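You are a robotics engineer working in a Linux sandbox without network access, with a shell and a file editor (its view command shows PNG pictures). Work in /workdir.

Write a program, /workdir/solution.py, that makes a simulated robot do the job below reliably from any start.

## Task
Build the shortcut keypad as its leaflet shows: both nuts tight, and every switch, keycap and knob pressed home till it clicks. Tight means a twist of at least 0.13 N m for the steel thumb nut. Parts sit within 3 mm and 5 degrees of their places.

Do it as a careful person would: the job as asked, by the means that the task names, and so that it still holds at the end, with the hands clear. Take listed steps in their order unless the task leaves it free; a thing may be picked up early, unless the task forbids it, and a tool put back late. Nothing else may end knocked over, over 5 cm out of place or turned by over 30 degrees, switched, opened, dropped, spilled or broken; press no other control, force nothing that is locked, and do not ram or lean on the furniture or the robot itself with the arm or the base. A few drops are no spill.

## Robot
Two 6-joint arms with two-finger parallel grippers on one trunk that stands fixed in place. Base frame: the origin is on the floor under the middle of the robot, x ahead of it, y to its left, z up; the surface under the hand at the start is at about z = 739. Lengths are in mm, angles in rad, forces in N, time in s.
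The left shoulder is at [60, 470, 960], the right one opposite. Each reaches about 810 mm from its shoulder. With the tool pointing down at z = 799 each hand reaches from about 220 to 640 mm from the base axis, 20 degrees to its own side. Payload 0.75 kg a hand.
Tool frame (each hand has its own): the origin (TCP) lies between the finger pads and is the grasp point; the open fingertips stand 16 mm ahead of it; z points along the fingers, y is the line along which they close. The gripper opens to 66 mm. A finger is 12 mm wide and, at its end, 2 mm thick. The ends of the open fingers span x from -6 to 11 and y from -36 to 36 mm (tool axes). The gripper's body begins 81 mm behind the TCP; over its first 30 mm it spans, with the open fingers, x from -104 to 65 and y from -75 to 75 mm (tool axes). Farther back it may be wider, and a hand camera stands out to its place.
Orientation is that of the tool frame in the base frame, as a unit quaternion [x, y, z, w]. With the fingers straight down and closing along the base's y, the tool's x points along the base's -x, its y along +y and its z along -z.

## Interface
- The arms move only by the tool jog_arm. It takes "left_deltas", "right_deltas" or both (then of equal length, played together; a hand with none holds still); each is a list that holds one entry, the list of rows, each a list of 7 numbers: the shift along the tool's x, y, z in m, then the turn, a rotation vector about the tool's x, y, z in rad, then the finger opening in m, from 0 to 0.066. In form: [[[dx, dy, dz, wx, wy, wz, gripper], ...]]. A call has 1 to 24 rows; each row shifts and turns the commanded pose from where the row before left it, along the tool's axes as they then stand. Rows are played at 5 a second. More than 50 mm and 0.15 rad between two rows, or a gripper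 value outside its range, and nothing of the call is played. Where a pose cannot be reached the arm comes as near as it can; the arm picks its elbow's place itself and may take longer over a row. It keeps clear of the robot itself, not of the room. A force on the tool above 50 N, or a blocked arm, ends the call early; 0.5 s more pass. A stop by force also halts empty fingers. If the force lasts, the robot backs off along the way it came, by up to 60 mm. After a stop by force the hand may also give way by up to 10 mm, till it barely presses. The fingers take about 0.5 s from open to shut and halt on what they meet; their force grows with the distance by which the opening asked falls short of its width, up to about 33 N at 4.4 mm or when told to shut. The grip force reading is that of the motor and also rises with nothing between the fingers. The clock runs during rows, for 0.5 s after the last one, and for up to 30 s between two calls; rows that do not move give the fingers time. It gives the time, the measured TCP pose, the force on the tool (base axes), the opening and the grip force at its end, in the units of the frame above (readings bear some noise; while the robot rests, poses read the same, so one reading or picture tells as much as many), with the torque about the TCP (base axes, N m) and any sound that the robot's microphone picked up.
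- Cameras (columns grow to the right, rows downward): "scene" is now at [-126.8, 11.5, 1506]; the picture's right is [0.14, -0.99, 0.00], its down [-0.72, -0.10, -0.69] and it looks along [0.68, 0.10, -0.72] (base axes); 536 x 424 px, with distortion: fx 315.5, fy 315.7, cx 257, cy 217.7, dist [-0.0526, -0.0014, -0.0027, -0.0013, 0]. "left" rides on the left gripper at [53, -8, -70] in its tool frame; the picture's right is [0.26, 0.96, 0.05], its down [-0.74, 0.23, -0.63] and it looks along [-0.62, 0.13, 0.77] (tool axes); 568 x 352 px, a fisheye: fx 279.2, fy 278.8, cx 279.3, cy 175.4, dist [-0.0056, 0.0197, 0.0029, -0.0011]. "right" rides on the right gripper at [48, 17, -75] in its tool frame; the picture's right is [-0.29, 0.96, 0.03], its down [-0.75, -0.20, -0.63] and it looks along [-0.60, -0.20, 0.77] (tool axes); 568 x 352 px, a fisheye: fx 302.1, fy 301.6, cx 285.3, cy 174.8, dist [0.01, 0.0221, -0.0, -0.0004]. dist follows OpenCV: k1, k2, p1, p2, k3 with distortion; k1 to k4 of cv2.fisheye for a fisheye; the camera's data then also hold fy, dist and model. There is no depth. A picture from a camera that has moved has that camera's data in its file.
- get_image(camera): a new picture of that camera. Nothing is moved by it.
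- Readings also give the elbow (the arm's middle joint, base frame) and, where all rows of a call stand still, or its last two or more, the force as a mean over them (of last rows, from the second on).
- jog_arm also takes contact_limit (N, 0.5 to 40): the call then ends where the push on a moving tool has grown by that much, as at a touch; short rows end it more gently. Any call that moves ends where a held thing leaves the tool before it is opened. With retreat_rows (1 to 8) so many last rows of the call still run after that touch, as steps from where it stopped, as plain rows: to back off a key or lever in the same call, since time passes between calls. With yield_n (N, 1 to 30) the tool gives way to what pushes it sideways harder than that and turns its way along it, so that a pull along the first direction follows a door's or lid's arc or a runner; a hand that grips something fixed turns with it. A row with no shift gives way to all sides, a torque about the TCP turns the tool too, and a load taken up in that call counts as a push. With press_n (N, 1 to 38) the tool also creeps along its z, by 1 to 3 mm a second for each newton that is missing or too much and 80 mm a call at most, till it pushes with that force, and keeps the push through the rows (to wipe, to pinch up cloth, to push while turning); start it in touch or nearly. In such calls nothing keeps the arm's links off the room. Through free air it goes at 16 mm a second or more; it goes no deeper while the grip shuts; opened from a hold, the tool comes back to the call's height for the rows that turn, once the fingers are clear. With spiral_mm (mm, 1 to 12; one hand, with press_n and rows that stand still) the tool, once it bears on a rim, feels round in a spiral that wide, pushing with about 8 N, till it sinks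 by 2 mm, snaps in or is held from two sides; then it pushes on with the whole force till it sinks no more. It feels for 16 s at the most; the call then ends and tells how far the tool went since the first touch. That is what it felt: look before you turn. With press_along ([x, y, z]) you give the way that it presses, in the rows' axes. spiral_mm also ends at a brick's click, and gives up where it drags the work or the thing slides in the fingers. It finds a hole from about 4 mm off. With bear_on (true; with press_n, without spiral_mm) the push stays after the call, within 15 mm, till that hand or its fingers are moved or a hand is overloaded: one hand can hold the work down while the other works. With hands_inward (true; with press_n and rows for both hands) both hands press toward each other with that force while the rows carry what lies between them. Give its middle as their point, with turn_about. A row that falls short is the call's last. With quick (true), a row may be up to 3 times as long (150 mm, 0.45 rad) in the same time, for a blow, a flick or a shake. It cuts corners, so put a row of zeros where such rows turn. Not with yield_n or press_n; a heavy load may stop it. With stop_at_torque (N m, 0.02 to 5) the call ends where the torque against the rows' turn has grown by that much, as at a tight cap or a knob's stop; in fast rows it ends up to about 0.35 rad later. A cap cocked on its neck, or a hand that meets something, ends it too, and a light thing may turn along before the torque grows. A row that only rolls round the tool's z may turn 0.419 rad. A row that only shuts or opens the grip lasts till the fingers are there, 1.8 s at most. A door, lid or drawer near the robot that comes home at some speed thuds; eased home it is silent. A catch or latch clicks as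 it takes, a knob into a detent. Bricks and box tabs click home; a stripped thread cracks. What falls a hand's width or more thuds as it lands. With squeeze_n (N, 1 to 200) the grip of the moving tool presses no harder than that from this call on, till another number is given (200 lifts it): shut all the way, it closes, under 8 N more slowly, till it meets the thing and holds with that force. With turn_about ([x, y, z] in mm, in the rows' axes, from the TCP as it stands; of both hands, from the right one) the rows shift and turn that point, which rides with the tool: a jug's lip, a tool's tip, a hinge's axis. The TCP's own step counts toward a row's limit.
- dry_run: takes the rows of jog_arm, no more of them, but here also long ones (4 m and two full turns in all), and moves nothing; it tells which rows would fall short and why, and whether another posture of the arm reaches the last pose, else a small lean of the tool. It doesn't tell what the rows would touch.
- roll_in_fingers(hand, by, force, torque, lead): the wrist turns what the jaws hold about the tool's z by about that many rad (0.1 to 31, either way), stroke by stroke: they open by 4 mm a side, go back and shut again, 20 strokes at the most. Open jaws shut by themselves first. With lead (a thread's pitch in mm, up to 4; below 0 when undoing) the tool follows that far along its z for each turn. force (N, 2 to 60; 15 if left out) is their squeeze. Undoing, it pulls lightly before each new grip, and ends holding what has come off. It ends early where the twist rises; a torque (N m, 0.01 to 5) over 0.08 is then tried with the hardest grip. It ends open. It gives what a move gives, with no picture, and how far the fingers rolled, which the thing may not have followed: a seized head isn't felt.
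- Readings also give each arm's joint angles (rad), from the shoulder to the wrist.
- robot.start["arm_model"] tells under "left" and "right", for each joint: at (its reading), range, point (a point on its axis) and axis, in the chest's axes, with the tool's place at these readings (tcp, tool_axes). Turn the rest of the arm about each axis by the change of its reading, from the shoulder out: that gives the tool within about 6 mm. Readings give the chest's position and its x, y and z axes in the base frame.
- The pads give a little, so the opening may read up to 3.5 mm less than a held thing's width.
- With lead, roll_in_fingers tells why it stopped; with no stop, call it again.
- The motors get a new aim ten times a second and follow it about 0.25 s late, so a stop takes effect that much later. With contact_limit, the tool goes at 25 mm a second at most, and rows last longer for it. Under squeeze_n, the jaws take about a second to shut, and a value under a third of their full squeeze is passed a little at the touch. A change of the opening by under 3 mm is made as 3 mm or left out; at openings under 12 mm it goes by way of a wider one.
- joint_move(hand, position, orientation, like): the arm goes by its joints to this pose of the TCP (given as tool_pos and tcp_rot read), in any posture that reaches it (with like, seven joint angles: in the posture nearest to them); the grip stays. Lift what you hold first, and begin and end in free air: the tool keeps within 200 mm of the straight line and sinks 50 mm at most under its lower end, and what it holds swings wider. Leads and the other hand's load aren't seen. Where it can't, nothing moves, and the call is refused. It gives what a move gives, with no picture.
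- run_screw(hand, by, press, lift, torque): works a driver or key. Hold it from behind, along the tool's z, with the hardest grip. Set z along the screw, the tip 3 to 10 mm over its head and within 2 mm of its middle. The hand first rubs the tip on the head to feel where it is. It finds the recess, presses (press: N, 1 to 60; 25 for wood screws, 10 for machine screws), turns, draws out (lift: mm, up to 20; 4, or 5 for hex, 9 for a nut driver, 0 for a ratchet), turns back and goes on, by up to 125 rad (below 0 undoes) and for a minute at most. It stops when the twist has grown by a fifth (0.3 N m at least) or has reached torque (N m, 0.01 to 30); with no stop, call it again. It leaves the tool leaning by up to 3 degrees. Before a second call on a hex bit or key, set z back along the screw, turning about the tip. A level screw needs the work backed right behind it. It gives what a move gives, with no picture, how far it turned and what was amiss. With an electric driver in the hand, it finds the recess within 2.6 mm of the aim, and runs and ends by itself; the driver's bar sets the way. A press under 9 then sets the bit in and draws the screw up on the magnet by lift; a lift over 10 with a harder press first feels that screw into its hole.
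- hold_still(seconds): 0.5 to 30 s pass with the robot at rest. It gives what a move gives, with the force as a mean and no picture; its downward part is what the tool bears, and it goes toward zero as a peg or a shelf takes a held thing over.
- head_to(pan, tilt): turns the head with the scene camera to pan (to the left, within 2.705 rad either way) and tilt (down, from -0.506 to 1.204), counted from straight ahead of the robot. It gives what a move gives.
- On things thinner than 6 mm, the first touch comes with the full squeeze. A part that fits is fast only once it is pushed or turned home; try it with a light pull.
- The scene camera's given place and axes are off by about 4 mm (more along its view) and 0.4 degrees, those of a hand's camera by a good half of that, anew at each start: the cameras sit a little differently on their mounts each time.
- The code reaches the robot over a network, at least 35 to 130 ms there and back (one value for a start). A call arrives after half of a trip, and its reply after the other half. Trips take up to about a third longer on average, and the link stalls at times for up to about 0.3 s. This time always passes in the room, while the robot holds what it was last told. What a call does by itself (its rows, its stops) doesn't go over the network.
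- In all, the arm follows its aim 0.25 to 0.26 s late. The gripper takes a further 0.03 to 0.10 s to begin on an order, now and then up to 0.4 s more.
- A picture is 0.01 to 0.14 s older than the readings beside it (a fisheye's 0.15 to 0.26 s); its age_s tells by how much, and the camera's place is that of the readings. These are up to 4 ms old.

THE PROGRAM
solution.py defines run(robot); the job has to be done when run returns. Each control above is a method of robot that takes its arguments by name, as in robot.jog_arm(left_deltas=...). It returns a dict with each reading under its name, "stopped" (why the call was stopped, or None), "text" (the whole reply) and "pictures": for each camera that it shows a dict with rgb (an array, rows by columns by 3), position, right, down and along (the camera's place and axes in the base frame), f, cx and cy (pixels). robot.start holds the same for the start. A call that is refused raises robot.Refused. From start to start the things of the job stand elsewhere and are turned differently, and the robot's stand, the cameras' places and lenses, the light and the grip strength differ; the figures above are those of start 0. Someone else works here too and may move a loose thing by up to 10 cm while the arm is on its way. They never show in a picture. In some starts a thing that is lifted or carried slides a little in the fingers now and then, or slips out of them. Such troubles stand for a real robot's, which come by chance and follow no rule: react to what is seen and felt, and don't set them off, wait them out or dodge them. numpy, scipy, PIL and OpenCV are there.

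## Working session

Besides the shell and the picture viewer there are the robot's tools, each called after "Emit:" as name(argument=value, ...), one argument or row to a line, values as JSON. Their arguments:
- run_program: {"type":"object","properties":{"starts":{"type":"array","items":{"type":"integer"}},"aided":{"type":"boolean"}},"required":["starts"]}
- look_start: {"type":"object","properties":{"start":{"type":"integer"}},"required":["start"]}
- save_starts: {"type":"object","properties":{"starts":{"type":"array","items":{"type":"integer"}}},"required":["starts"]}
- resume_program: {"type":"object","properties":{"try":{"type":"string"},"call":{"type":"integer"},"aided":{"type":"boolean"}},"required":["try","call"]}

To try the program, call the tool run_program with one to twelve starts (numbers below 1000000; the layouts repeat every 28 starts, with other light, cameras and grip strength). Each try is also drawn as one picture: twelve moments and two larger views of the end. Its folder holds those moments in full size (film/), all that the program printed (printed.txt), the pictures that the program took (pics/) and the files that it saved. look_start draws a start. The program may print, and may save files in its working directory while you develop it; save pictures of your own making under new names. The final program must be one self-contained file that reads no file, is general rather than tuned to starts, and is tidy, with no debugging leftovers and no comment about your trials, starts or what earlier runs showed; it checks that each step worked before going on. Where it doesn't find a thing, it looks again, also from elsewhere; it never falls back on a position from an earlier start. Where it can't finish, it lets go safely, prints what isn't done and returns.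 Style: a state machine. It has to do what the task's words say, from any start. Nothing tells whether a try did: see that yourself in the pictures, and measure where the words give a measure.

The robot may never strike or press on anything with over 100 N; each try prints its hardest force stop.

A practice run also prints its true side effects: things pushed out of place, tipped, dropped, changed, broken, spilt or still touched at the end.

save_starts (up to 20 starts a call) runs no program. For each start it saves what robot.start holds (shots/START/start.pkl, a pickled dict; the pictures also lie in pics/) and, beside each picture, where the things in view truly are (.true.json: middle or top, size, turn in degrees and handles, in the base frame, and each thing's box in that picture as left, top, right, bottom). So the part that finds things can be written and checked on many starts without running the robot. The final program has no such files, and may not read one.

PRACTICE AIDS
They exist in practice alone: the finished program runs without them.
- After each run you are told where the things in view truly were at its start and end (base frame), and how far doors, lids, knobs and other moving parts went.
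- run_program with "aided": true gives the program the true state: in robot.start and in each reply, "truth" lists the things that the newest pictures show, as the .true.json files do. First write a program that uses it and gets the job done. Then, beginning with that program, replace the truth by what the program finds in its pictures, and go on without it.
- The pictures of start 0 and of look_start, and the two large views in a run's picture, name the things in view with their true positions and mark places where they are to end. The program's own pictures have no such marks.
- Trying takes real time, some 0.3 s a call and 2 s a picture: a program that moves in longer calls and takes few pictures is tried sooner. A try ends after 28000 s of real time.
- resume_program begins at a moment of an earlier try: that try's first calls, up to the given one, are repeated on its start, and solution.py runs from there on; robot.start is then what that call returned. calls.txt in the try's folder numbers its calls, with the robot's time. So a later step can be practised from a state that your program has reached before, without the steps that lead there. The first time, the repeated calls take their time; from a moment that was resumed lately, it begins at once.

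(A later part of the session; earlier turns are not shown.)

```bash
cd /workdir && cat src/h_job.py
```

```text
# ---------------------------------------------------------------- planning

LEANS = np.arange(-0.7, 0.85, 0.1)
TIGHT = 0.13       # N m
PLAINLY = 0.75     # a thing that is less unlike a part than this is plainly that part


def grasps(lie, scale, to_fit):
    """The tool's poses in a part's frame with which it can be taken as it lies, each with its cost."""
    leans = [0.0] if to_fit and lie.kind is NUT else LEANS
    skews = [0.0] if to_fit or lie.symmetry == ROUND else (0.0, 0.4, -0.4, 0.8, -0.8)
    tapered = lie.stands and lie.kind in COLOURED       # then leaning fingers touch it with their lower corners
    for skew, hold, lean in itertools.product(skews, lie.holds, leans):
        corner = np.clip(10 * lean, -3.5, 3.5) * tapered
        yield (0.8 * abs(lean) * to_fit + 2.5 * abs(skew) + norm(hold[:2, 3]) / 400 + (hold - lie.holds[0])[2, 3] / 10,
               resized(hold, scale) @ placed(hand(skew, lean), PINCH + [corner, 0, 0], (4 - abs(corner)) * abs(np.sin(lean)) * UP))


def resting_places(lie, scale, spots, taker):
    """The poses in which a part can be put down, each with its cost. A tipped one is best taken again from its side."""
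    for (cost, rest), (rank, spot) in itertools.product(lie.righted(), enumerate(spots)):
        for at in turned(pose(position=spot), ROUND):
            target = at @ resized(rest, scale)
            yield cost + 0.05 * rank + 0.7 * abs(target[:2, 2] @ unit(spot - taker.chain.shoulder)[:2]), target


def plan_carry(cell, arm, lie, frame, targets, on_keypad):
    """The cheapest way for an arm to bring a part from its frame to one of the targets: cost, arm, source, grasp, target."""
    room, kind, scale = cell.room, lie.kind, cell.estimate.scale
    hull = np.vstack([hand_points(opening_for(kind)), finger_pair(kind.width, FINGERTIP).points[::5]])
    sources = [turn @ resized(lie.pose, scale) for turn in turned(frame, lie.symmetry)]
    best = (np.inf, arm, None, None, None)

    def cost(tool, on_bench):
        strain = arm.chain.strain(tool) + 0.5 * np.arccos(np.clip(-tool[2, 2], -1, 1)) ** 2
        if strain == np.inf:
            return strain
        if on_bench:
            return strain + room.hindrance(tool, hull) + cell.blocked_near(tool)
        if kind is NUT:         # the wrist must have room to turn it
            strain += 0.1 * abs(arm.chain.unfold(tool)[2] - 2.2)
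        if kind is KEYCAP:      # a finger barely fits between two of them
            strain += 0.5 * abs(tool[:3, 1] @ cell.keypad.pose[:3, 0])
        return strain + (room.intrusion(apply(tool, hull)) / 8) ** 2

    for holding, grasp in grasps(lie, scale, on_keypad):
        taking, source = cheapest((holding + cost(source @ grasp, True), source) for source in sources)
        if taking < best[0]:
            putting, target = cheapest((cost(target @ grasp, not on_keypad) + extra, target) for extra, target in targets)
            best = cheapest([best, (taking + putting, arm, source, grasp, target)])
    return best


def opening_for(kind):
    return min(kind.width + 13, WIDE)


def plan_sweep(cell, arm, middle):
    """The cheapest way to sweep a part into the open with the shut fingertips: cost, the tool's pose behind it, the shift."""
    shut, wide, bearing = hand_points(0), hand_points(35), heading(middle - arm.chain.shoulder)
    best = (np.inf, None, None)
    for lean, yaw, roll, way in itertools.product(np.arange(0, 1.1, 0.08), spaced(1.6, 0.2), spaced(np.pi / 2, np.pi / 2),
                                                  circle(2, 0)):
        turn = hand(bearing + yaw, lean) @ rot_z(roll)
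        tool, cost = placed(turn, PINCH - [np.clip(25 * turn[2, 0], -4.5, 4.5), 0, 0], middle - 14 * way), 1 + turn[2, 2]
        for distance, hull in ((0, shut), (30, shut), (60, wide)):
            cost += arm.chain.strain(shifted(tool, distance * way))
            if cost < best[0]:
                cost += cell.room.hindrance(shifted(tool, distance * way), hull) + cell.blocked_near(tool)
        best = cheapest([best, (cost, tool, 60 * way)])
    return best


def plan_pull(cell, arm, pegs, floor, goal):
    """The cheapest way for an arm to hold the keypad by one of these pegs on its way: cost, arm, the tool's pose on the keypad."""
    keypad, hull, options = cell.keypad, hand_points(22), []
    for peg, yaw, lean in itertools.product(pegs, spaced(0.6, 0.2), np.arange(0.1, 0.86, 0.05)):
        bearing = heading(keypad.at(*peg)[:3, 3] - arm.chain.shoulder) - yaw_of(keypad.pose)
        hold = placed(hand(bearing + yaw, lean), PINCH + [2, 0, 0], np.r_[peg, floor + 0.5 + 3 * np.sin(lean)] * keypad.scale)
        options.append((lean + sum(arm.chain.strain(tool) + cell.room.intrusion(apply(tool, hull)) / 10
                                   for tool in (keypad.pose @ hold, goal @ hold)), arm, hold))
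    return cheapest(options)


def plan_push(cell, arm, position, leans, partner_at):
    """The lean and the pose with which a hand best pushes on a spot, leaving the other one room to roll where that is at work."""
    hull, bearing, options = hand_points(0), heading(position - arm.chain.shoulder), []
    for yaw, lean in itertools.product(spaced(1.0, 0.2), leans):
        tool = placed(hand(bearing + yaw, lean), PINCH, position)
        points = apply(tool, hull)
        crowding = 0 if partner_at is None else max(0.0, 140 - norm((points - partner_at)[hull[:, 2] < -55, :2]).min())
        options.append((arm.chain.strain(tool) + 0.8 * lean + cell.room.intrusion(points) + (crowding / 15) ** 2, lean, tool))
    return cheapest(options)[1:]


def plan_keypad(cell, parts):
    """The best place for the keypad that it can be slid to, the area that it sweeps, and the parts in its way."""
    room, frame = cell.room, cell.keypad.pose
    blocked = room.cluttered.copy()
    for board in cell.boards.values():
        room.paint(blocked, cell.outline(board.pose, 12), 1)
    room.paint(blocked, cell.outline(frame, 7), 0)
    askew, options = wrap(np.pi / 2 - yaw_of(frame), np.pi), []
    for x, y, turn in itertools.product(range(-140, 50, 10), range(-160, 170, 10), (0, askew)):
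        goal = level(frame[:3, 3] + [x, y, 0], yaw_of(frame) + turn)
        studs = apply(goal, np.c_[STUDS, [0, 0]] * cell.estimate.scale)
        cost = room.intrusion(studs + 150 * UP, 110) / 10 + max(0.0, 380 - goal[0, 3]) / 50
        for arm, stud in zip(cell.arms, sorted(studs, key=lambda stud: -stud[1])):
            to_stud, to_middle = norm((np.array([stud, goal[:3, 3]]) - arm.chain.shoulder)[:, :2]) - arm.chain.reach
            cost += max(0.0, to_stud + 45) / 40 + max(0.0, to_stud + 22) / 5 + max(0.0, to_middle) / 120
        swept, in_way = np.vstack([cell.outline(frame, 4), cell.outline(goal, 26)]), []
        if x or y or turn:
            hull = cv2.convexHull(swept[:, :2].astype(np.float32))
            in_way = [part for part in parts if cv2.pointPolygonTest(hull, part.position[:2].tolist(), True) > -8]
            cost += 0.3 + np.hypot(x, y) / 1000 + 0.1 * abs(turn) + 0.2 * len(in_way)
        options.append((cost, goal, swept, in_way))
    best = (np.inf,)
    for cost, goal, swept, in_way in sorted(options, key=lambda option: option[0]):
        if cost < best[0]:
            path = room.paint(0 * blocked, np.vstack([cell.outline(frame, 0), cell.outline(goal, 6)]), 1)
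            best = cheapest([best, (cost + cv2.sumElems(path * blocked)[0] / 60, goal, swept, in_way)])
    return best[1:]


# ---------------------------------------------------------------- the job

class State(enum.Enum):
    LOOK_ROUND = enum.auto()
    SURVEY = enum.auto()
    CHOOSE = enum.auto()
    MAKE_ROOM = enum.auto()
    SLIDE = enum.auto()
    FIND = enum.auto()
    PLAN = enum.auto()
    SWEEP = enum.auto()
    PICK = enum.auto()
    SET_DOWN = enum.auto()
    CARRY = enum.auto()
    THREAD = enum.auto()
    REGRIP = enum.auto()
    SEAT = enum.auto()
    START_THREAD = enum.auto()
    TIGHTEN = enum.auto()
    ROCK = enum.auto()
    PRESS = enum.auto()
    PUSH_HOME = enum.auto()
    CHECK = enum.auto()
    TICK_OFF = enum.auto()
    RECOVER = enum.auto()
    FINISH = enum.auto()


class Step:
    """One part that has to go to one place."""

    def __init__(self, kind, number):
        self.kind, self.number, self.place = kind, number, kind.places[number]
        self.setbacks = self.pushes = self.sweeps = 0
        self.placed, self.fast = False, kind in BOARDS
        self.others = None      # the bench's cells where other things were while its part was plainly seen

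    @property
    def tolerance(self):
        """How unlike its part a thing may look and still be tried; it grows while nothing better is found."""
        return min(0.85 + 0.11 * self.setbacks, 1.5)

    def __str__(self):
        return self.kind.name + (f" {self.number + 1}" if len(self.kind.places) > 1 else "")


class Job:
    """The state machine. Each state is the method of its name, which gives the next state."""

    PATIENCE = 16

    def __init__(self, robot):
        self.cell = Cell(robot)
        self.keypad, self.room = self.cell.keypad, self.cell.room
        self.steps = [Step(kind, number) for kind in BOARDS + SMALL_PARTS for number in range(len(kind.places))]
        self.step = self.steps[0]       # the step whose part is being handled
        self.fitted = []                # the small parts' steps that are done
        self.state = State.LOOK_ROUND
        self.arm = self.thing = self.sighting = self.grasp = self.source = self.target = None
        self.goal = self.kept_free = self.placed_for = None
        self.direct = False

    def run(self):
        while self.state:
            try:
                self.state = getattr(self, self.state.name.lower())()
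            except (Trouble, self.cell.robot.Refused, ValueError, ArithmeticError, LookupError, cv2.error) as trouble:
                print(f"{self.step}: {trouble}")
                self.step.setbacks += 1
                self.state = self.state and (State.RECOVER if self.step.setbacks < self.PATIENCE + 3 else State.FINISH)

    def loose_parts(self):
        """Which sighting is the part of which step."""
        steps, sightings = [step for step in self.steps if step.kind in SMALL_PARTS], self.cell.sightings
        costs = [[self.unlike(sighting, step) + norm(sighting.position - self.keypad.at(*step.place)[:3, 3]) / 5000
                  for sighting in sightings] + [step.tolerance + 0.3] * len(steps) for step in steps]
        return {steps[i]: sightings[j] for i, j in zip(*linear_sum_assignment(costs)) if j < len(sightings)}

    def unlike(self, sighting, step):
        """How unlikely it is that this is the loose part for that step."""
        fitted = [self.keypad.at(*done.place)[:3, 3] for done in self.fitted if done.kind in (step.kind, sighting.best.lie.kind)]
        other = step.others is not None and self.room.under(step.others, sighting.position)
        return (sighting.unlike(step) + 9 * any(map(sighting.is_at, fitted)) + 0.5 * other
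                + 0.2 * sum(map(sighting.is_at, self.cell.misses)))

    def may_be_mistaken(self, parts):
        """Whether this step's part could as well be that of another colour, which has not been plainly seen."""
        step, sighting = self.step, parts[self.step]
        unseen = [other for other in self.steps if other not in parts or self.unlike(parts[other], other) > PLAINLY]
        return step.kind in COLOURED and any(sighting.unlike(other) < sighting.unlike(step) + 0.5
                                             for other in unseen if other.kind is step.kind and other is not step)

    def seat_pose(self, height):
        """The tool's pose with which the held part is over its place, at this height."""
        return self.keypad.at(*self.step.place, height) @ self.target @ inverse(self.thing.frame)

    def height_of(self, point):
        return apply(inverse(self.keypad.pose), point)[2] / self.keypad.scale

    def holding(self):
        return self.arm.opening == 0 and -5 < self.arm.gap - self.step.kind.width * self.keypad.scale < (2.5 if self.direct else 9)

    def look_at_seat(self):
        if not self.holding():
            raise Trouble("it has slipped")
        self.cell.look_at_work(self.arm, self.thing)

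    def sees_part(self):
        """Looks whether the loose part is where it should be, and notes its place more nearly."""
        return self.thing.watch(self.cell.look(self.arm), [0.3, 0.3, 0.2, 0, 0, 0], support=0.4, in_view=0.2)

    def take(self):
        arm, thing = self.arm, self.thing
        frame = inverse(arm.tool) @ thing.pose
        arm.grip(0)
        if not self.holding():
            self.cell.misses.append(thing.pose[:3, 3])
            raise Trouble("the fingers missed it")
        thing.relocate(shifted(frame, [0, -apply(frame, self.grasp[:3, 3])[1], 0]), [0.8, 0.8, 0.8, 0.025, 0.025, 0.025], arm)

    def let_go(self, rise=35.0):
        frame = self.thing.pose
        self.arm.release()
        self.thing.relocate(frame, [1, 1, 1, 0.02, 0.02, 0.01])
        self.arm.move(raised(self.arm.tool, rise), step=10, free=False)

    def note_obstacles(self):
        cell, keypad = self.cell, self.keypad
        tops = [circle(8, KNOB.rim, *at) for at in SHAFTS] + [circle(5, NUT.rim, *at) for at in STUDS]
        tops += [square(step.kind.width, step.kind.home + step.kind.height, *step.place) for step in self.fitted]
        self.room.set_known([cell.outline(keypad.pose, 2, 18), cell.outline(keypad.pose, -4, PLATE_TOP - 1)]
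                            + [apply(keypad.pose, top * keypad.scale) for top in tops]
                            + [cell.outline(board.pose, -2, 8) for board in cell.boards.values() if board is not self.thing]
                            + [circle(25, 15) + part.position for part in self.loose_parts().values() if part is not self.sighting])

    def look_round(self):
        self.cell.look_from_above()
        return State.SURVEY

    def survey(self):
        cell = self.cell
        cell.survey(self.step.kind in SMALL_PARTS)
        parts = self.loose_parts()
        self.room.discount([cell.outline(thing.pose, 9) for thing in (self.keypad, *cell.boards.values())]
                           + [circle(36, 0) + part.position for part in parts.values()])
        others = self.room.taken_up([apply(self.keypad.at(*at), circle(18, 0)) for at in SHAFTS])
        for step, part in parts.items():
            if self.unlike(part, step) < PLAINLY:
                step.others = others
        return State.CHOOSE

    def choose(self):
        if not self.steps or self.step.setbacks >= self.PATIENCE and self.step in self.steps:
            return State.FINISH
        self.step, self.kept_free = self.steps[0], None
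        return State.MAKE_ROOM if self.step.kind in (CIRCUIT_BOARD, NUT) and self.placed_for is not self.step.kind else State.FIND

    def make_room(self):
        """The keypad has to stand where both arms reach it; parts in its way are put aside first."""
        frame, parts = self.keypad.pose, self.loose_parts()
< truncated lines 285-437 >
...alse)
        tool, point, arm.squeeze = self.target @ inverse(thing.frame), thing.frame[:3, 3], FIRM
        arm.move(raised(tool, 3), step=5)
        arm.peck(tool, point, 3)
        position = thing.pose[:3, 3]
        self.let_go()
        if self.step.kind in SMALL_PARTS:
            cell.inspect(position)
        self.step.setbacks += 0.5
        return State.RECOVER if self.target is self.source else State.CHOOSE

    def viewing_shift(self):
        """How far beside its place a board is best held for the camera to see the keypad past it."""
        arm, keypad, hull, view = self.arm, self.keypad, hand_points(WIDE), self.cell.look_at_work(self.arm, self.thing, False)

        def cost(shift):
            tool = arm.chain.pulled_in(shifted(self.seat_pose(self.step.kind.rim + 20), shift))
            shown = view.share_shown(inverse(tool @ arm.mount) @ keypad.pose, keypad.shape.points * keypad.scale)
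            return (min(arm.chain.strain(tool), 3) + self.room.intrusion(apply(tool, hull)) + norm(shift) / 30) / 20 - shown

        return min((keypad.pose[:3, 1] * across for across in spaced(60, 20)), key=cost)

    def carry(self):
        cell, arm, kind = self.cell, self.arm, self.step.kind
        aside = self.viewing_shift() if kind in BOARDS else 0
        cell.travel(arm, shifted(self.seat_pose(kind.rim + 26), aside))
        cell.look_at_work(arm, self.thing)
        arm.squeeze = FIRM
        arm.move(shifted(self.seat_pose(kind.rim + (18 if kind in BOARDS else 9)), aside), step=12)
        self.look_at_seat()
        return State.THREAD if kind in BOARDS else {NUT: State.START_THREAD, SWITCH: State.REGRIP}.get(kind, State.SEAT)

    def thread(self):
        """Brings a board's holes onto the studs, the one that the camera sees first."""
        cell, arm, board, keypad, kind = self.cell, self.arm, self.thing, self.keypad, self.step.kind
        near, far = sorted(STUDS, key=lambda stud: apply(board.frame, np.r_[stud, 0])[0])
        hole = np.r_[near, 0] * keypad.scale

        def over(height):
            dip = pose(rot([0, 0.022 * np.sign(near[0]), 0]))
            return keypad.at(*near, height) @ dip @ pose(position=-hole) @ inverse(board.frame)

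        def height(stud):
            return self.height_of(board.at(*stud)[:3, 3])

        arm.move(over(kind.rim + 16), step=12)
        arm.settle(over(kind.rim + 16), apply(board.frame, hole), 1.5, 4.0, 3)
        arm.move(over(kind.rim + 5), step=6)
        arm.settle(over(kind.rim + 5), apply(board.frame, hole), 0.7, 3.0, 4)
        for attempt in range(6):
            cell.look_at_work(arm, board, False)
            way = (-1) ** attempt
            if height(near) > kind.rim - 1.8:
                arm.feel_about(over(kind.rim), apply(board.frame, hole), 3 + 0.3 * attempt, 0.014, 0.012 * way)
            elif height(far) > kind.rim - 2.5:
                arm.feel_about(raised(arm.tool, kind.rim - height(far)), PINCH, 2, 0.004, 0, 0.035 * way)
            else:
                break
        else:
            raise Trouble("it does not go onto the studs")
        keypad.frame = level(np.r_[board.pose[:2, 3], keypad.frame[2, 3]], yaw_of(board.pose))
        arm.move(self.seat_pose(kind.home), step=2, free=False)
        self.step.placed = True
        self.let_go(60)
        keypad.loosen(4 * cell.NUDGE)
        return State.CHECK

    def regrip(self):
        """A switch is carried deep in the fingers. To be fitted, it is stood on a corner of its hole and taken higher up."""
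        arm, keypad, thing = self.arm, self.keypad, self.thing
        point, corner, bias = thing.frame[:3, 3], keypad.pose[:3, :3] @ [3, 3, 0], np.zeros(3)
        for _ in range(4):
            arm.peck(shifted(self.seat_pose(SWITCH.rim), corner + bias), point, 5)
            self.look_at_seat()
            miss = arm.miss(shifted(self.seat_by_touch(self.height_of(thing.pose[:3, 3])), corner), point)[:2]
            if norm(miss) < 1.7:
                break
            bias[:2] += 0.6 * miss
        frame = level([*thing.pose[:2, 3], keypad.at(0, 0, SWITCH.rim)[2, 3]], yaw_of(thing.pose))
        arm.release()
        thing.relocate(frame, [1, 1, 0.3, 0.01, 0.01, 0.02])
        lowest = apply(self.grasp, PINCH)[2] - 4 * abs(self.grasp[2, 0])
        self.grasp = raised(self.grasp, SWITCH.holds[-1][2, 3] * keypad.scale - lowest)
        arm.move(thing.pose @ self.grasp, step=3, free=False)
        if not self.sees_part():
            raise Trouble("it did not stay upright")
        arm.settle(thing.pose @ self.grasp, aside=1.2, height=0.8, across=0.7)
        self.take()
        self.look_at_seat()
        return State.SEAT

    def seat_by_touch(self, touch):
        """The tool's pose on the rim, where the held part seemed to be at this height: that tells the depth that the camera can't."""
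        arm, rim = self.arm, self.step.kind.rim
        sight = unit(arm.tool[:3, :3] @ (self.thing.frame[:3, 3] - arm.mount[:3, 3]))
        return shifted(self.seat_pose(touch), np.clip(rim - touch, -3, 3) * sight * [0.8, 0.8, 0])

    def seat(self):
        """Touches down beside the seat, then feels for it until the part sinks deeper than there."""
        arm, kind = self.arm, self.step.kind
        point, arm.clicked = self.thing.frame[:3, 3], False
        highest = kind.rim + (1.5 if kind is SWITCH else 6)       # any higher, a switch stands on its peg

        def height(joints):
            return min(self.height_of(apply(arm.true_forward(joints)[0], point)), highest)

        for beside in ([0, 3.2, 0], [0, -3.6, 0], [3.6, 0, 0]):
            arm.peck(shifted(self.seat_pose(kind.rim), self.keypad.pose[:3, :3] @ beside), point, 5 if kind is SWITCH else 3)
            on_rim, bias = arm.joints, np.zeros(3)
            for attempt in range(5):
                self.look_at_seat()
                on_rim = max(on_rim, arm.joints, key=height)
                target, sunk = self.seat_by_touch(height(on_rim)), height(on_rim) - height(arm.joints)
                if arm.clicked or sunk > 1.15 and norm(arm.miss(target, point)[:2]) < 2:
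                    self.step.placed = True
                    return State.ROCK if kind is SWITCH and sunk < 2.8 and not arm.clicked else State.PRESS
                arm.peck(shifted(target, bias), point, 3)
                bias[:2] = np.clip(bias[:2] + 0.6 * arm.miss(target, point)[:2], -3, 3)
                if height(on_rim) - height(arm.joints) < 1.8 and self.holding():
                    arm.feel_about(target, point, 3, 0.010, 0.008 * (-1) ** attempt)
            arm.move(raised(arm.tool, 10), step=5, free=False)
        raise Trouble("it does not sink into its seat")

    def rock(self):
        """A switch that stays high stands on its peg; tilting it brings the peg over the circuit board's hole."""
        self.arm.rock(apply(self.thing.frame, 4.5 * UP), 0.13, 7)
        return State.PRESS

    def press_till_click(self, point, most):
        arm, start, force = self.arm, self.arm.tool, 2
        while not arm.clicked and force < most and arm.force < 43 + 2 * self.step.setbacks and norm(arm.miss(start, point)[:2]) < 5:
            force += 6 if force < 26 else 4
            arm.press(point, force - 2, force)
        arm.press(point, *np.geomspace(force, 1, 4)[1:])

    def press(self):
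        self.press_till_click(self.thing.frame[:3, 3], 26)
        self.let_go()
        return State.CHECK

    def fingertips_on(self, arm, spot, leans, partner_at=None):
        """Sets the shut fingertips on a spot of the keypad, and gives their point that touches it."""
        lean, tool = plan_push(self.cell, arm, self.keypad.at(*spot)[:3, 3], leans, partner_at)
        self.cell.go(arm, raised(tool, 14), opening=0)
        self.cell.look_at_work(arm)
        point = PINCH + [min(25 * lean, 4.5), 0, 0]
        tool = placed(tool[:3, :3], point, self.keypad.at(*spot)[:3, 3])
        arm.move(raised(tool, 3), step=6)
        arm.settle(raised(tool, 3), point, 0.8, 1.5)
        arm.peck(tool, point, 3)
        return point

    def push_home(self):
        """Pushes the part down with the shut fingertips; a switch is rocked first, so that its peg finds the board's hole."""
        arm = self.arm = self.cell.nearest_arm(self.thing.pose[:3, 3])
        top = self.height_of(self.thing.pose[:3, 3]) + self.step.kind.height
        self.cell.park(arm.partner)
        point = self.fingertips_on(arm, (*self.step.place, top), np.arange(0, 0.8, 0.1))
        if self.step.kind is SWITCH:
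            arm.feel_about(arm.tool, point, 4, 0.008, 0.008)
        self.press_till_click(point, 42)
        arm.move(raised(arm.tool, 35), step=10, free=False)
        if not arm.clicked:
            self.step.pushes += 1
            self.step.placed = self.step.pushes % 2 == 1       # after every second push in vain it is taken out again
            raise Trouble("it did not click")
        return State.TICK_OFF

    def start_thread(self):
        """Feels the nut onto its stud and gives it a first turn. It may catch at once, so it is not taken away again."""
        arm, point = self.arm, self.thing.frame[:3, 3]
        target, self.step.placed = self.seat_pose(NUT.rim), True
        for attempt in range(5):
            arm.peck(target, point, 3)
            arm.feel_about(target, point, 3, 0.010, 0.008 * (-1) ** attempt)
            self.cell.look_at_work(arm, self.thing)
            target = self.seat_by_touch(self.height_of(self.thing.pose[:3, 3]) + 0.7)
            if norm(arm.miss(target, point)[:2]) < 1.1 + 0.3 * attempt:
                break
        arm.roll(arm.roll_left)
        self.let_go()
        return State.CHECK

    def tighten(self):
        """Runs the nut down stroke by stroke, while the other hand keeps the keypad from turning along."""
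        cell, keypad, place = self.cell, self.keypad, self.step.place
        arm = self.arm = cell.nearest_arm(keypad.at(*place)[:3, 3])
        point, height = np.array([1.0, 0.0, PINCH[2]]), self.height_of(self.thing.pose[:3, 3])
        turn = hand(heading(keypad.at(*place)[:3, 3] - arm.chain.shoulder) + ROLL)
        rolled, firm = 0.0, 0

        def hold():
            return placed(turn, point, keypad.at(*place, max(height - 0.08 * rolled, NUT.home) + 2.2)[:3, 3])

        cell.park(arm)
        far_end = (-0.72 * place[0], 6, PLATE_TOP)
        arm.partner.press(self.fingertips_on(arm.partner, far_end, np.arange(0.4, 0.8, 0.1), hold()[:3, 3]), 6, 14)
        cell.go(arm, raised(hold(), 18), opening=26)
        cell.look_at_work(arm)
        arm.move(hold(), step=8)
        while firm < 4 and rolled < 55:
            stride = 0.2 if firm else 0.4 if arm.twist > 0.1 or height < NUT.home + 1.5 else 0.8
            if arm.opening == 0 and arm.roll_left < stride - 0.2:
                arm.grip(26)
                arm.roll(arm.roll_left - 2 * ROLL)
            if arm.opening:
                arm.settle(hold(), point, 1.0, 1.0, 4)
                arm.grip(0)
            if not self.holding():
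                raise Trouble("the fingers have come off it")
            arm.roll(stride)
            rolled += stride
            firm += sum(arm.twist > twist for twist in (TIGHT + 0.04, TIGHT + 0.11))
            self.step.fast = firm >= 3
        arm.grip(26)
        for each in (arm, arm.partner):
            each.move(cell.cruising(each, each.tool), step=10, free=False)
        if not self.step.fast:
            raise Trouble("it does not get tight")
        return State.CHECK

    def check(self):
        """A part that has clicked is home; for the others two looks tell whether they sit at their place."""
        cell, keypad, thing, step, kind = self.cell, self.keypad, self.thing, self.step, self.step.kind
        if self.arm.clicked and kind in PUSH_FITS:
            return State.TICK_OFF

        def nearest_place():
            return np.r_[step.place, np.clip(self.height_of(thing.pose[:3, 3]), kind.home, kind.home if step.fast else kind.rim - 1.5)]

        bare, place = keypad.shape, nearest_place()
        views = [cell.view_of(keypad.at(*place)[:3, 3], 190 if kind in BOARDS else 150, turn, 0.1, arm=self.arm)
                 for turn in (-0.6, 0.6)]
        keypad.shape, thing.shape = union(bare, kind.shape.at(*place)), kind.shape.behind(bare.at(*-place))
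        seen = [keypad.watch(view, cell.NUDGE, support=0.4, in_view=0.1) for view in views]
        thing.relocate(keypad.at(*place), [1.0, 1.0, 2.5, 0.03, 0.03, 0.03])
        seen += [thing.track(view, 0.4) for view in views]
        keypad.shape, thing.shape = bare, kind.shape
        corners = thing.scale * kind.shape.points
        misses = apply(inverse(keypad.at(*nearest_place())) @ thing.pose, corners) - corners
        higher = 1.8 + 0.3 * step.setbacks if kind is NUT and step.fast else 5
        if sum(seen) < 3 or norm(misses / [2.5, 2.5, 5]).max() > 1 or misses[:, 2].mean() > higher:
            step.placed, step.fast = False, kind in BOARDS
            raise Trouble("it does not sit at its place")
        return State.TICK_OFF if step.fast else State.TIGHTEN if kind is NUT else State.PUSH_HOME

    def tick_off(self):
        step, kind = self.step, self.step.kind
        self.keypad.shape = union(self.keypad.shape, kind.shape.at(*step.place, kind.home))
        self.steps.remove(step)
        self.arm.clicked = self.arm.partner.clicked = False
        if not self.cell.boards.pop(kind, None):
            self.fitted.append(step)
        return State.SURVEY if kind is PLATE else State.CHOOSE

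    def recover(self):
        """Frees the hands and makes sure of the keypad; a part that is still held goes back to where it lay."""
        cell, held = self.cell, self.thing and self.thing.holder and self.holding() and not self.step.placed
        for arm in cell.arms:
            if not (held and arm is self.arm):
                arm.grip(max(arm.opening, arm.gap + 7))
            arm.move(cell.cruising(arm, arm.tool), step=10, free=False)
        if held:
            self.target = self.source if self.direct else self.target
            return State.SET_DOWN
        if self.thing and self.thing.holder:
            self.thing.relocate(self.thing.pose, cell.SLIP)
        if len(cell.palettes) < 2:
            return State.LOOK_ROUND
        cell.locate(self.keypad)
        self.placed_for = None
        if self.step.placed or self.step.pushes and self.arm.clicked:
            return State.CHECK if self.step in self.steps else State.CHOOSE
        if self.sighting and self.sighting not in cell.sightings:
            self.sighting = None
            cell.inspect(self.thing.pose[:3, 3])
        return State.CHOOSE

    def finish(self):
        if self.steps:
            print("Not done:", ", ".join(map(str, self.steps)))
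        self.state = None
        for arm in self.cell.arms:
            arm.grip(max(arm.opening, arm.gap + 7))
            self.cell.park(arm)


def run(robot):
    Job(robot).run()
```

```bash
cd /workdir && sed -n 283,440p src/h_job.py; cat dev/harness.py | head -60
```

```text
        """The keypad has to stand where both arms reach it; parts in its way are put aside first."""
        frame, parts = self.keypad.pose, self.loose_parts()
        self.goal, swept, in_way = plan_keypad(self.cell, parts.values())
        near = max(norm((frame[:3, 3] - arm.chain.shoulder)[:2]) for arm in self.cell.arms) < 660
        if norm(self.goal - frame).max() < 0.02 or near and self.step.kind in BOARDS:
            self.placed_for = self.step.kind
            return State.FIND
        if not in_way:
            return State.SLIDE
        self.step, self.kept_free = next(step for step in parts if parts[step] in in_way), swept
        return State.FIND

    def slide(self):
        """The hands slide the keypad over the bench by its studs; if they can't reach both, one takes a post in its middle."""
        cell, keypad, bare = self.cell, self.keypad, CIRCUIT_BOARD in self.cell.boards
        pulls = [plan_pull(cell, arm, [stud], CIRCUIT_BOARD.home if bare else PLATE_TOP, self.goal)
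                 for arm, stud in zip(cell.arms, sorted(STUDS, key=lambda stud: -keypad.at(*stud)[1, 3]))]
        if any(cost > 8 for cost, _, _ in pulls):
            pegs, floor = (POSTS[:4], BASE_TOP) if bare else (SHAFTS, PLATE_TOP + 4)
            pulls = [cheapest(plan_pull(cell, arm, pegs, floor, self.goal) for arm in cell.arms)]
        if pulls[0][0] == np.inf:
            raise Trouble("no hand gets at the keypad")
        arms, holds = list(zip(*pulls))[1:]
        cell.park(arms[0].partner)
        for arm, hold in zip(arms, holds):
            cell.go(arm, raised(keypad.pose @ hold, 25), opening=22)
            cell.look_at_work(arm)
            arm.move(keypad.pose @ hold, step=8, free=False)
            arm.settle(keypad.pose @ hold, PINCH, 1.0, 0.8, 4)
            arm.grip(0)
        start, count = keypad.pose, 18
        shift, turn = self.goal[:3, 3] - start[:3, 3], wrap(yaw_of(self.goal) - yaw_of(start))
        path = [level(start[:3, 3] + share * shift, yaw_of(start) + share * turn) for share in np.arange(1, count + 1) / count]
        arms[0].jog(*([row for aim in arm.aims_along(frame @ hold for frame in path)[0] for row in arm.rows_to(aim, 0)]
                      for arm, hold in zip(arms, holds)))
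        for arm in arms:
            arm.grip(22)
            arm.move(cell.cruising(arm, arm.tool), step=12, free=False)
        keypad.frame = self.goal
        keypad.loosen(8 * cell.NUDGE)
        cell.locate(keypad)
        if norm(keypad.pose[:3, 3] - self.goal[:3, 3]) > 15:
            raise Trouble("the keypad did not come along")
        return State.CHOOSE

    def find(self):
        """Looks closely at the part. Colours are told apart best once all parts of the kind have been seen."""
        if self.step.kind in BOARDS:
            self.cell.locate(self.cell.boards[self.step.kind])
            return State.PLAN
        inspected = []
        while (sighting := (parts := self.loose_parts()).get(self.step)) and len(inspected) < 6:
            if sighting in inspected:
                doubtful = self.unlike(sighting, self.step) > self.step.tolerance
                if doubtful or self.kept_free is None and self.step.setbacks < 4 and self.may_be_mistaken(parts):
                    break
                self.sighting = sighting
                return State.PLAN
            inspected.append(self.cell.inspect(sighting.position))
        self.step.setbacks += 1.5
        return State.SURVEY

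    def plan(self):
        """A part goes straight to its place if it can; else it is first set down upright where that is easy."""
        cell, step, kind = self.cell, self.step, self.step.kind
        if kind in BOARDS:
            self.thing, self.sighting = cell.boards[kind], None
            lie, frame = kind.lies[0], self.thing.pose
        else:
            self.thing = cell.part
            lie, frame = self.sighting.matches[kind].lie, self.sighting.matches[kind].frame
            if frame[2, 3] < self.room.bench + 3:
                frame = raised(frame, 0.7 * (self.room.bench - frame[2, 3]))
        self.note_obstacles()
        seat, options = self.keypad.at(*step.place, kind.rim), []
        for arm in cell.arms:
            if self.kept_free is None and lie.stands:
                options.append((*plan_carry(cell, arm, lie, frame, [(0.0, at) for at in turned(seat, kind.symmetry)], True), True))
        fitter, least = cell.nearest_arm(seat[:3, 3]), min((option[0] for option in options), default=np.inf)
        for arm in cell.arms:
            detour = (0.9 if kind is SWITCH else 0.45) + (0.5 if arm is fitter else 1.0) * step.setbacks
            if kind in SMALL_PARTS and min((option[0] for option in options), default=np.inf) > detour:
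                targets = resting_places(lie, cell.estimate.scale, self.room.free_spots(arm, fitter, self.kept_free), fitter)
                cost, *way = plan_carry(cell, arm, lie, frame, list(targets), False)
                options.append((cost + detour, *way, False))
                least = min(least, cost)
        _, self.arm, source, self.grasp, target, self.direct = cheapest(options)
        if kind in SMALL_PARTS:
            self.thing.shape = kind.shape
            self.thing.relocate(frame @ resized(lie.pose, self.keypad.scale) if source is None else source,
                                [1.5, 1.5, 2.0, *[0.04 if lie.tip else 0.003] * 2, 0.05 * (kind.symmetry != ROUND) + 0.001])
            if kind is NUT and lie.stands and norm((frame - seat)[:2, 3]) < 4:      # it may have caught the thread
                step.placed = True
                return State.TIGHTEN
            if least > 4 + 1.5 * step.sweeps and not cell.covers(self.keypad, frame[:3, 3]):
                return State.SWEEP
        if least > 12:
            raise Trouble("no hand gets at it")
        self.target = inverse(seat) @ target if self.direct else target
        return State.PICK

    def sweep(self):
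        """Sweeps a part that the open fingers can't get round into the open."""
        cell, thing = self.cell, self.thing
        arm = self.arm = cell.nearest_arm(thing.pose[:3, 3])
        middle = apply(thing.pose, thing.shape.points.mean(0) * thing.scale)
        cost, tool, shift = plan_sweep(cell, arm, middle)
        self.step.sweeps += 1
        if cost > 12:
            raise Trouble("no hand gets at it")
        cell.blocked.append(tool)       # a second time, another way is tried
        cell.travel(arm, raised(tool @ pose(position=-15 * UP), 20), opening=0)
        arm.move(raised(tool, 10), step=6, free=False)
        arm.settle(raised(tool, 10), PINCH, 1.0, 1.5)
        arm.rub(PINCH, [raised(tool, 5), *arm.chain.between(tool, shifted(tool, shift), 3)], 2)
        arm.move(raised(arm.tool, 35), step=10, free=False)
        cell.inspect(middle)
        cell.inspect(middle + 0.8 * shift)
        self.step.setbacks += 1
        return State.CHOOSE

    def pick(self):
        cell, arm, thing, kind = self.cell, self.arm, self.thing, self.step.kind
        cell.travel(arm, raised(thing.pose @ self.grasp, 45), opening=opening_for(kind))
        seen = self.sees_part()
        arm.move(raised(thing.pose @ self.grasp, 22), step=12)
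        if not self.sees_part() and not seen:
            cell.misses.append(thing.pose[:3, 3])
            raise Trouble("it is no longer there")
        arm.settle(raised(thing.pose @ self.grasp, 22), aside=2.0, height=4.0, tries=3)
        arm.move(raised(thing.pose @ self.grasp, 0.5), step=8, free=False)
        self.sees_part()
        tool = thing.pose @ self.grasp
        if arm.miss(tool, PINCH)[2] > -8:
            arm.settle(tool, aside=1.2, height=0.9, tries=8, across=0.4 if kind is SWITCH else 1.2)
        if norm(arm.miss(tool, PINCH)[:3]) > 2.8 + (0 if self.direct else min(self.step.setbacks, 8)):
            cell.blocked.append(tool)
            raise Trouble("the hand does not get down to it")
        self.source = thing.pose
        self.take()
        if self.step.pushes and arm.clicked:        # it sat askew, and the grip has brought it home
            return State.RECOVER
        if self.sighting:
            cell.forget(self.sighting.position)
        if kind in PUSH_FITS and not self.step.pushes:
            arm.squeeze = LIGHT
        arm.move(raised(arm.tool, 25), step=10, free=False)
        if kind in SMALL_PARTS:
            cell.look_at_work(arm, thing, False)
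        return State.CARRY if self.direct else State.SET_DOWN

    def set_down(self):
        cell, arm, thing = self.cell, self.arm, self.thing
        cell.travel(arm, raised(self.target @ inverse(thing.frame), 15))
        cell.look_at_work(arm, thing, False)
        tool, point, arm.squeeze = self.target @ inverse(thing.frame), thing.frame[:3, 3], FIRM
        arm.move(raised(tool, 3), step=5)
        arm.peck(tool, point, 3)
# ---- dev harness (after rec.py)
import builtins, traceback
OUT=None; ROBOT=None
def log(*a):
    builtins.print(ROBOT.n,'t%.0f'%ROBOT.t,*a,file=OUT,flush=True)
def print(*a): log('!!',*a)
_KINDS={k.name:k for k in BOARDS+SMALL_PARTS}
class _P(pickle.Pickler):
    def persistent_id(s,o):
        if o is ROBOT: return ('robot',)
        if isinstance(o,Kind): return ('kind',o.name)
        if isinstance(o,Lie): return ('lie',o.kind.name,o.kind.lies.index(o))
        if isinstance(o,State): return ('state',o.name)
        if isinstance(o,(Fit,View)): return ('none',)
        if isinstance(o,type) and globals().get(o.__name__) is o and o.__module__==Rec.__module__: return ('g',o.__name__)
        return None
class _U(pickle.Unpickler):
    def persistent_load(s,p): return {'robot':lambda:ROBOT,'kind':lambda:_KINDS[p[1]],'lie':lambda:_KINDS[p[1]].lies[p[2]],'state':lambda:State[p[1]],'none':lambda:None,'g':lambda:globals()[p[1]]}[p[0]]()
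import gzip
def save_state(obj,tag=''):
    with gzip.open('dbg/state_%d_%s.pkl'%(ROBOT.n,tag),'wb',1) as f: _P(f).dump(obj)
def load_state(run,call,tag='*'):
    import glob
    if ROBOT: ROBOT.n=call
    return _U(gzip.open(sorted(glob.glob(f'/workdir/runs/{run}/dbg/state_{call}_{tag}.pkl'),key=os.path.getmtime)[0],'rb')).load()
def begin(robot):
    global OUT,ROBOT
    OUT=open('out.txt','w'); ROBOT=Rec(robot); os.makedirs('dbg',exist_ok=True); return ROBOT
DEG=np.array([1,1,1,57.3,57.3,57.3])
def tru(name,near=None):
    c=[t for t in ROBOT.truth or [] if name in t['name']]
    if near is not None: c=sorted((t for t in c if norm(np.array(t['centre'])-near)<40),key=lambda t:norm(np.array(t['centre'])-near))
    return c[0] if c else None
def true_pose(t): return level([*t['centre'][:2],t['foot_top_z'][0]],np.radians(t['yaw']))
def brief(t): return t and '| %s %d %d z%d yaw%d tilt%d'%(t['name'][:9],*t['centre'][:2],t['foot_top_z'][0]-(tru('keypad base') or t)['foot_top_z'][0],t['yaw'],t['tilt'])
def _wrap(cls,name,after):
    f=getattr(cls,name)
    def g(self,*a,**k):
        r=f(self,*a,**k)
        if ROBOT: after(self,r,*a,**k)
        return r
    setattr(cls,name,g)
def _fit(self,f,view):
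    nm='keypad' if self is JOB.keypad else 'tips' if not self.of_kit else 'part' if self is JOB.cell.part else 'board'
    if f.support>0:
        if JOB.state.name not in ('LOOK_ROUND','SURVEY') and (f.support<0.5 or f.surprise>2.5): log('   fit',nm,'s%.2f v%.2f m%.1f'%(f.support,f.in_view,f.surprise),(f.change*DEG).round(1))
        ROBOT.put('fit',{'n':ROBOT.n,'name':nm,'s':f.support},(view.pixels(apply(f.pose,f.points)).astype(np.float32),f.hits.astype(np.float32)))
_wrap(Thing,'fit',_fit)
def _move(self,r,*t,**k):
    m=self.miss(t[-1],PINCH)
    if JOB.state and norm(m[:3])>4 and JOB.state.name not in ('LOOK_ROUND','SURVEY','FIND') or norm(m[:3])>12: log('   move',self.side,t[-1][:3,3].round(),'miss',m[:3].round(1))
_wrap(Arm,'move',_move)
_wrap(Arm,'settle',lambda s,r,t,point=PINCH,*a,**k:r or log('   unsettled',s.miss(t,point)))
_wrap(Arm,'grip',lambda s,r,o:o==0 and JOB.state.name!="TIGHTEN" and log("   gap",s.gap))
_wrap(Arm,'press',lambda s,r,p,*f:log('   press',f[-1],where(),s.reply[s.side+'_contact_force']))
_wrap(Arm,'roll',lambda s,r,a:s.twist>0.1 and log('   twist q%.2f %.3f gap %.1f'%(s.joints[5],s.twist,s.gap)))
def where():
    j=JOB; k=j.keypad
    return (pose_vector(inverse(k.at(*j.step.place)@j.target)@j.thing.pose)*DEG/[1,1,k.scale,1,1,1]).round(1)
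def _work(self,r,arm,held=None,k=1):
```

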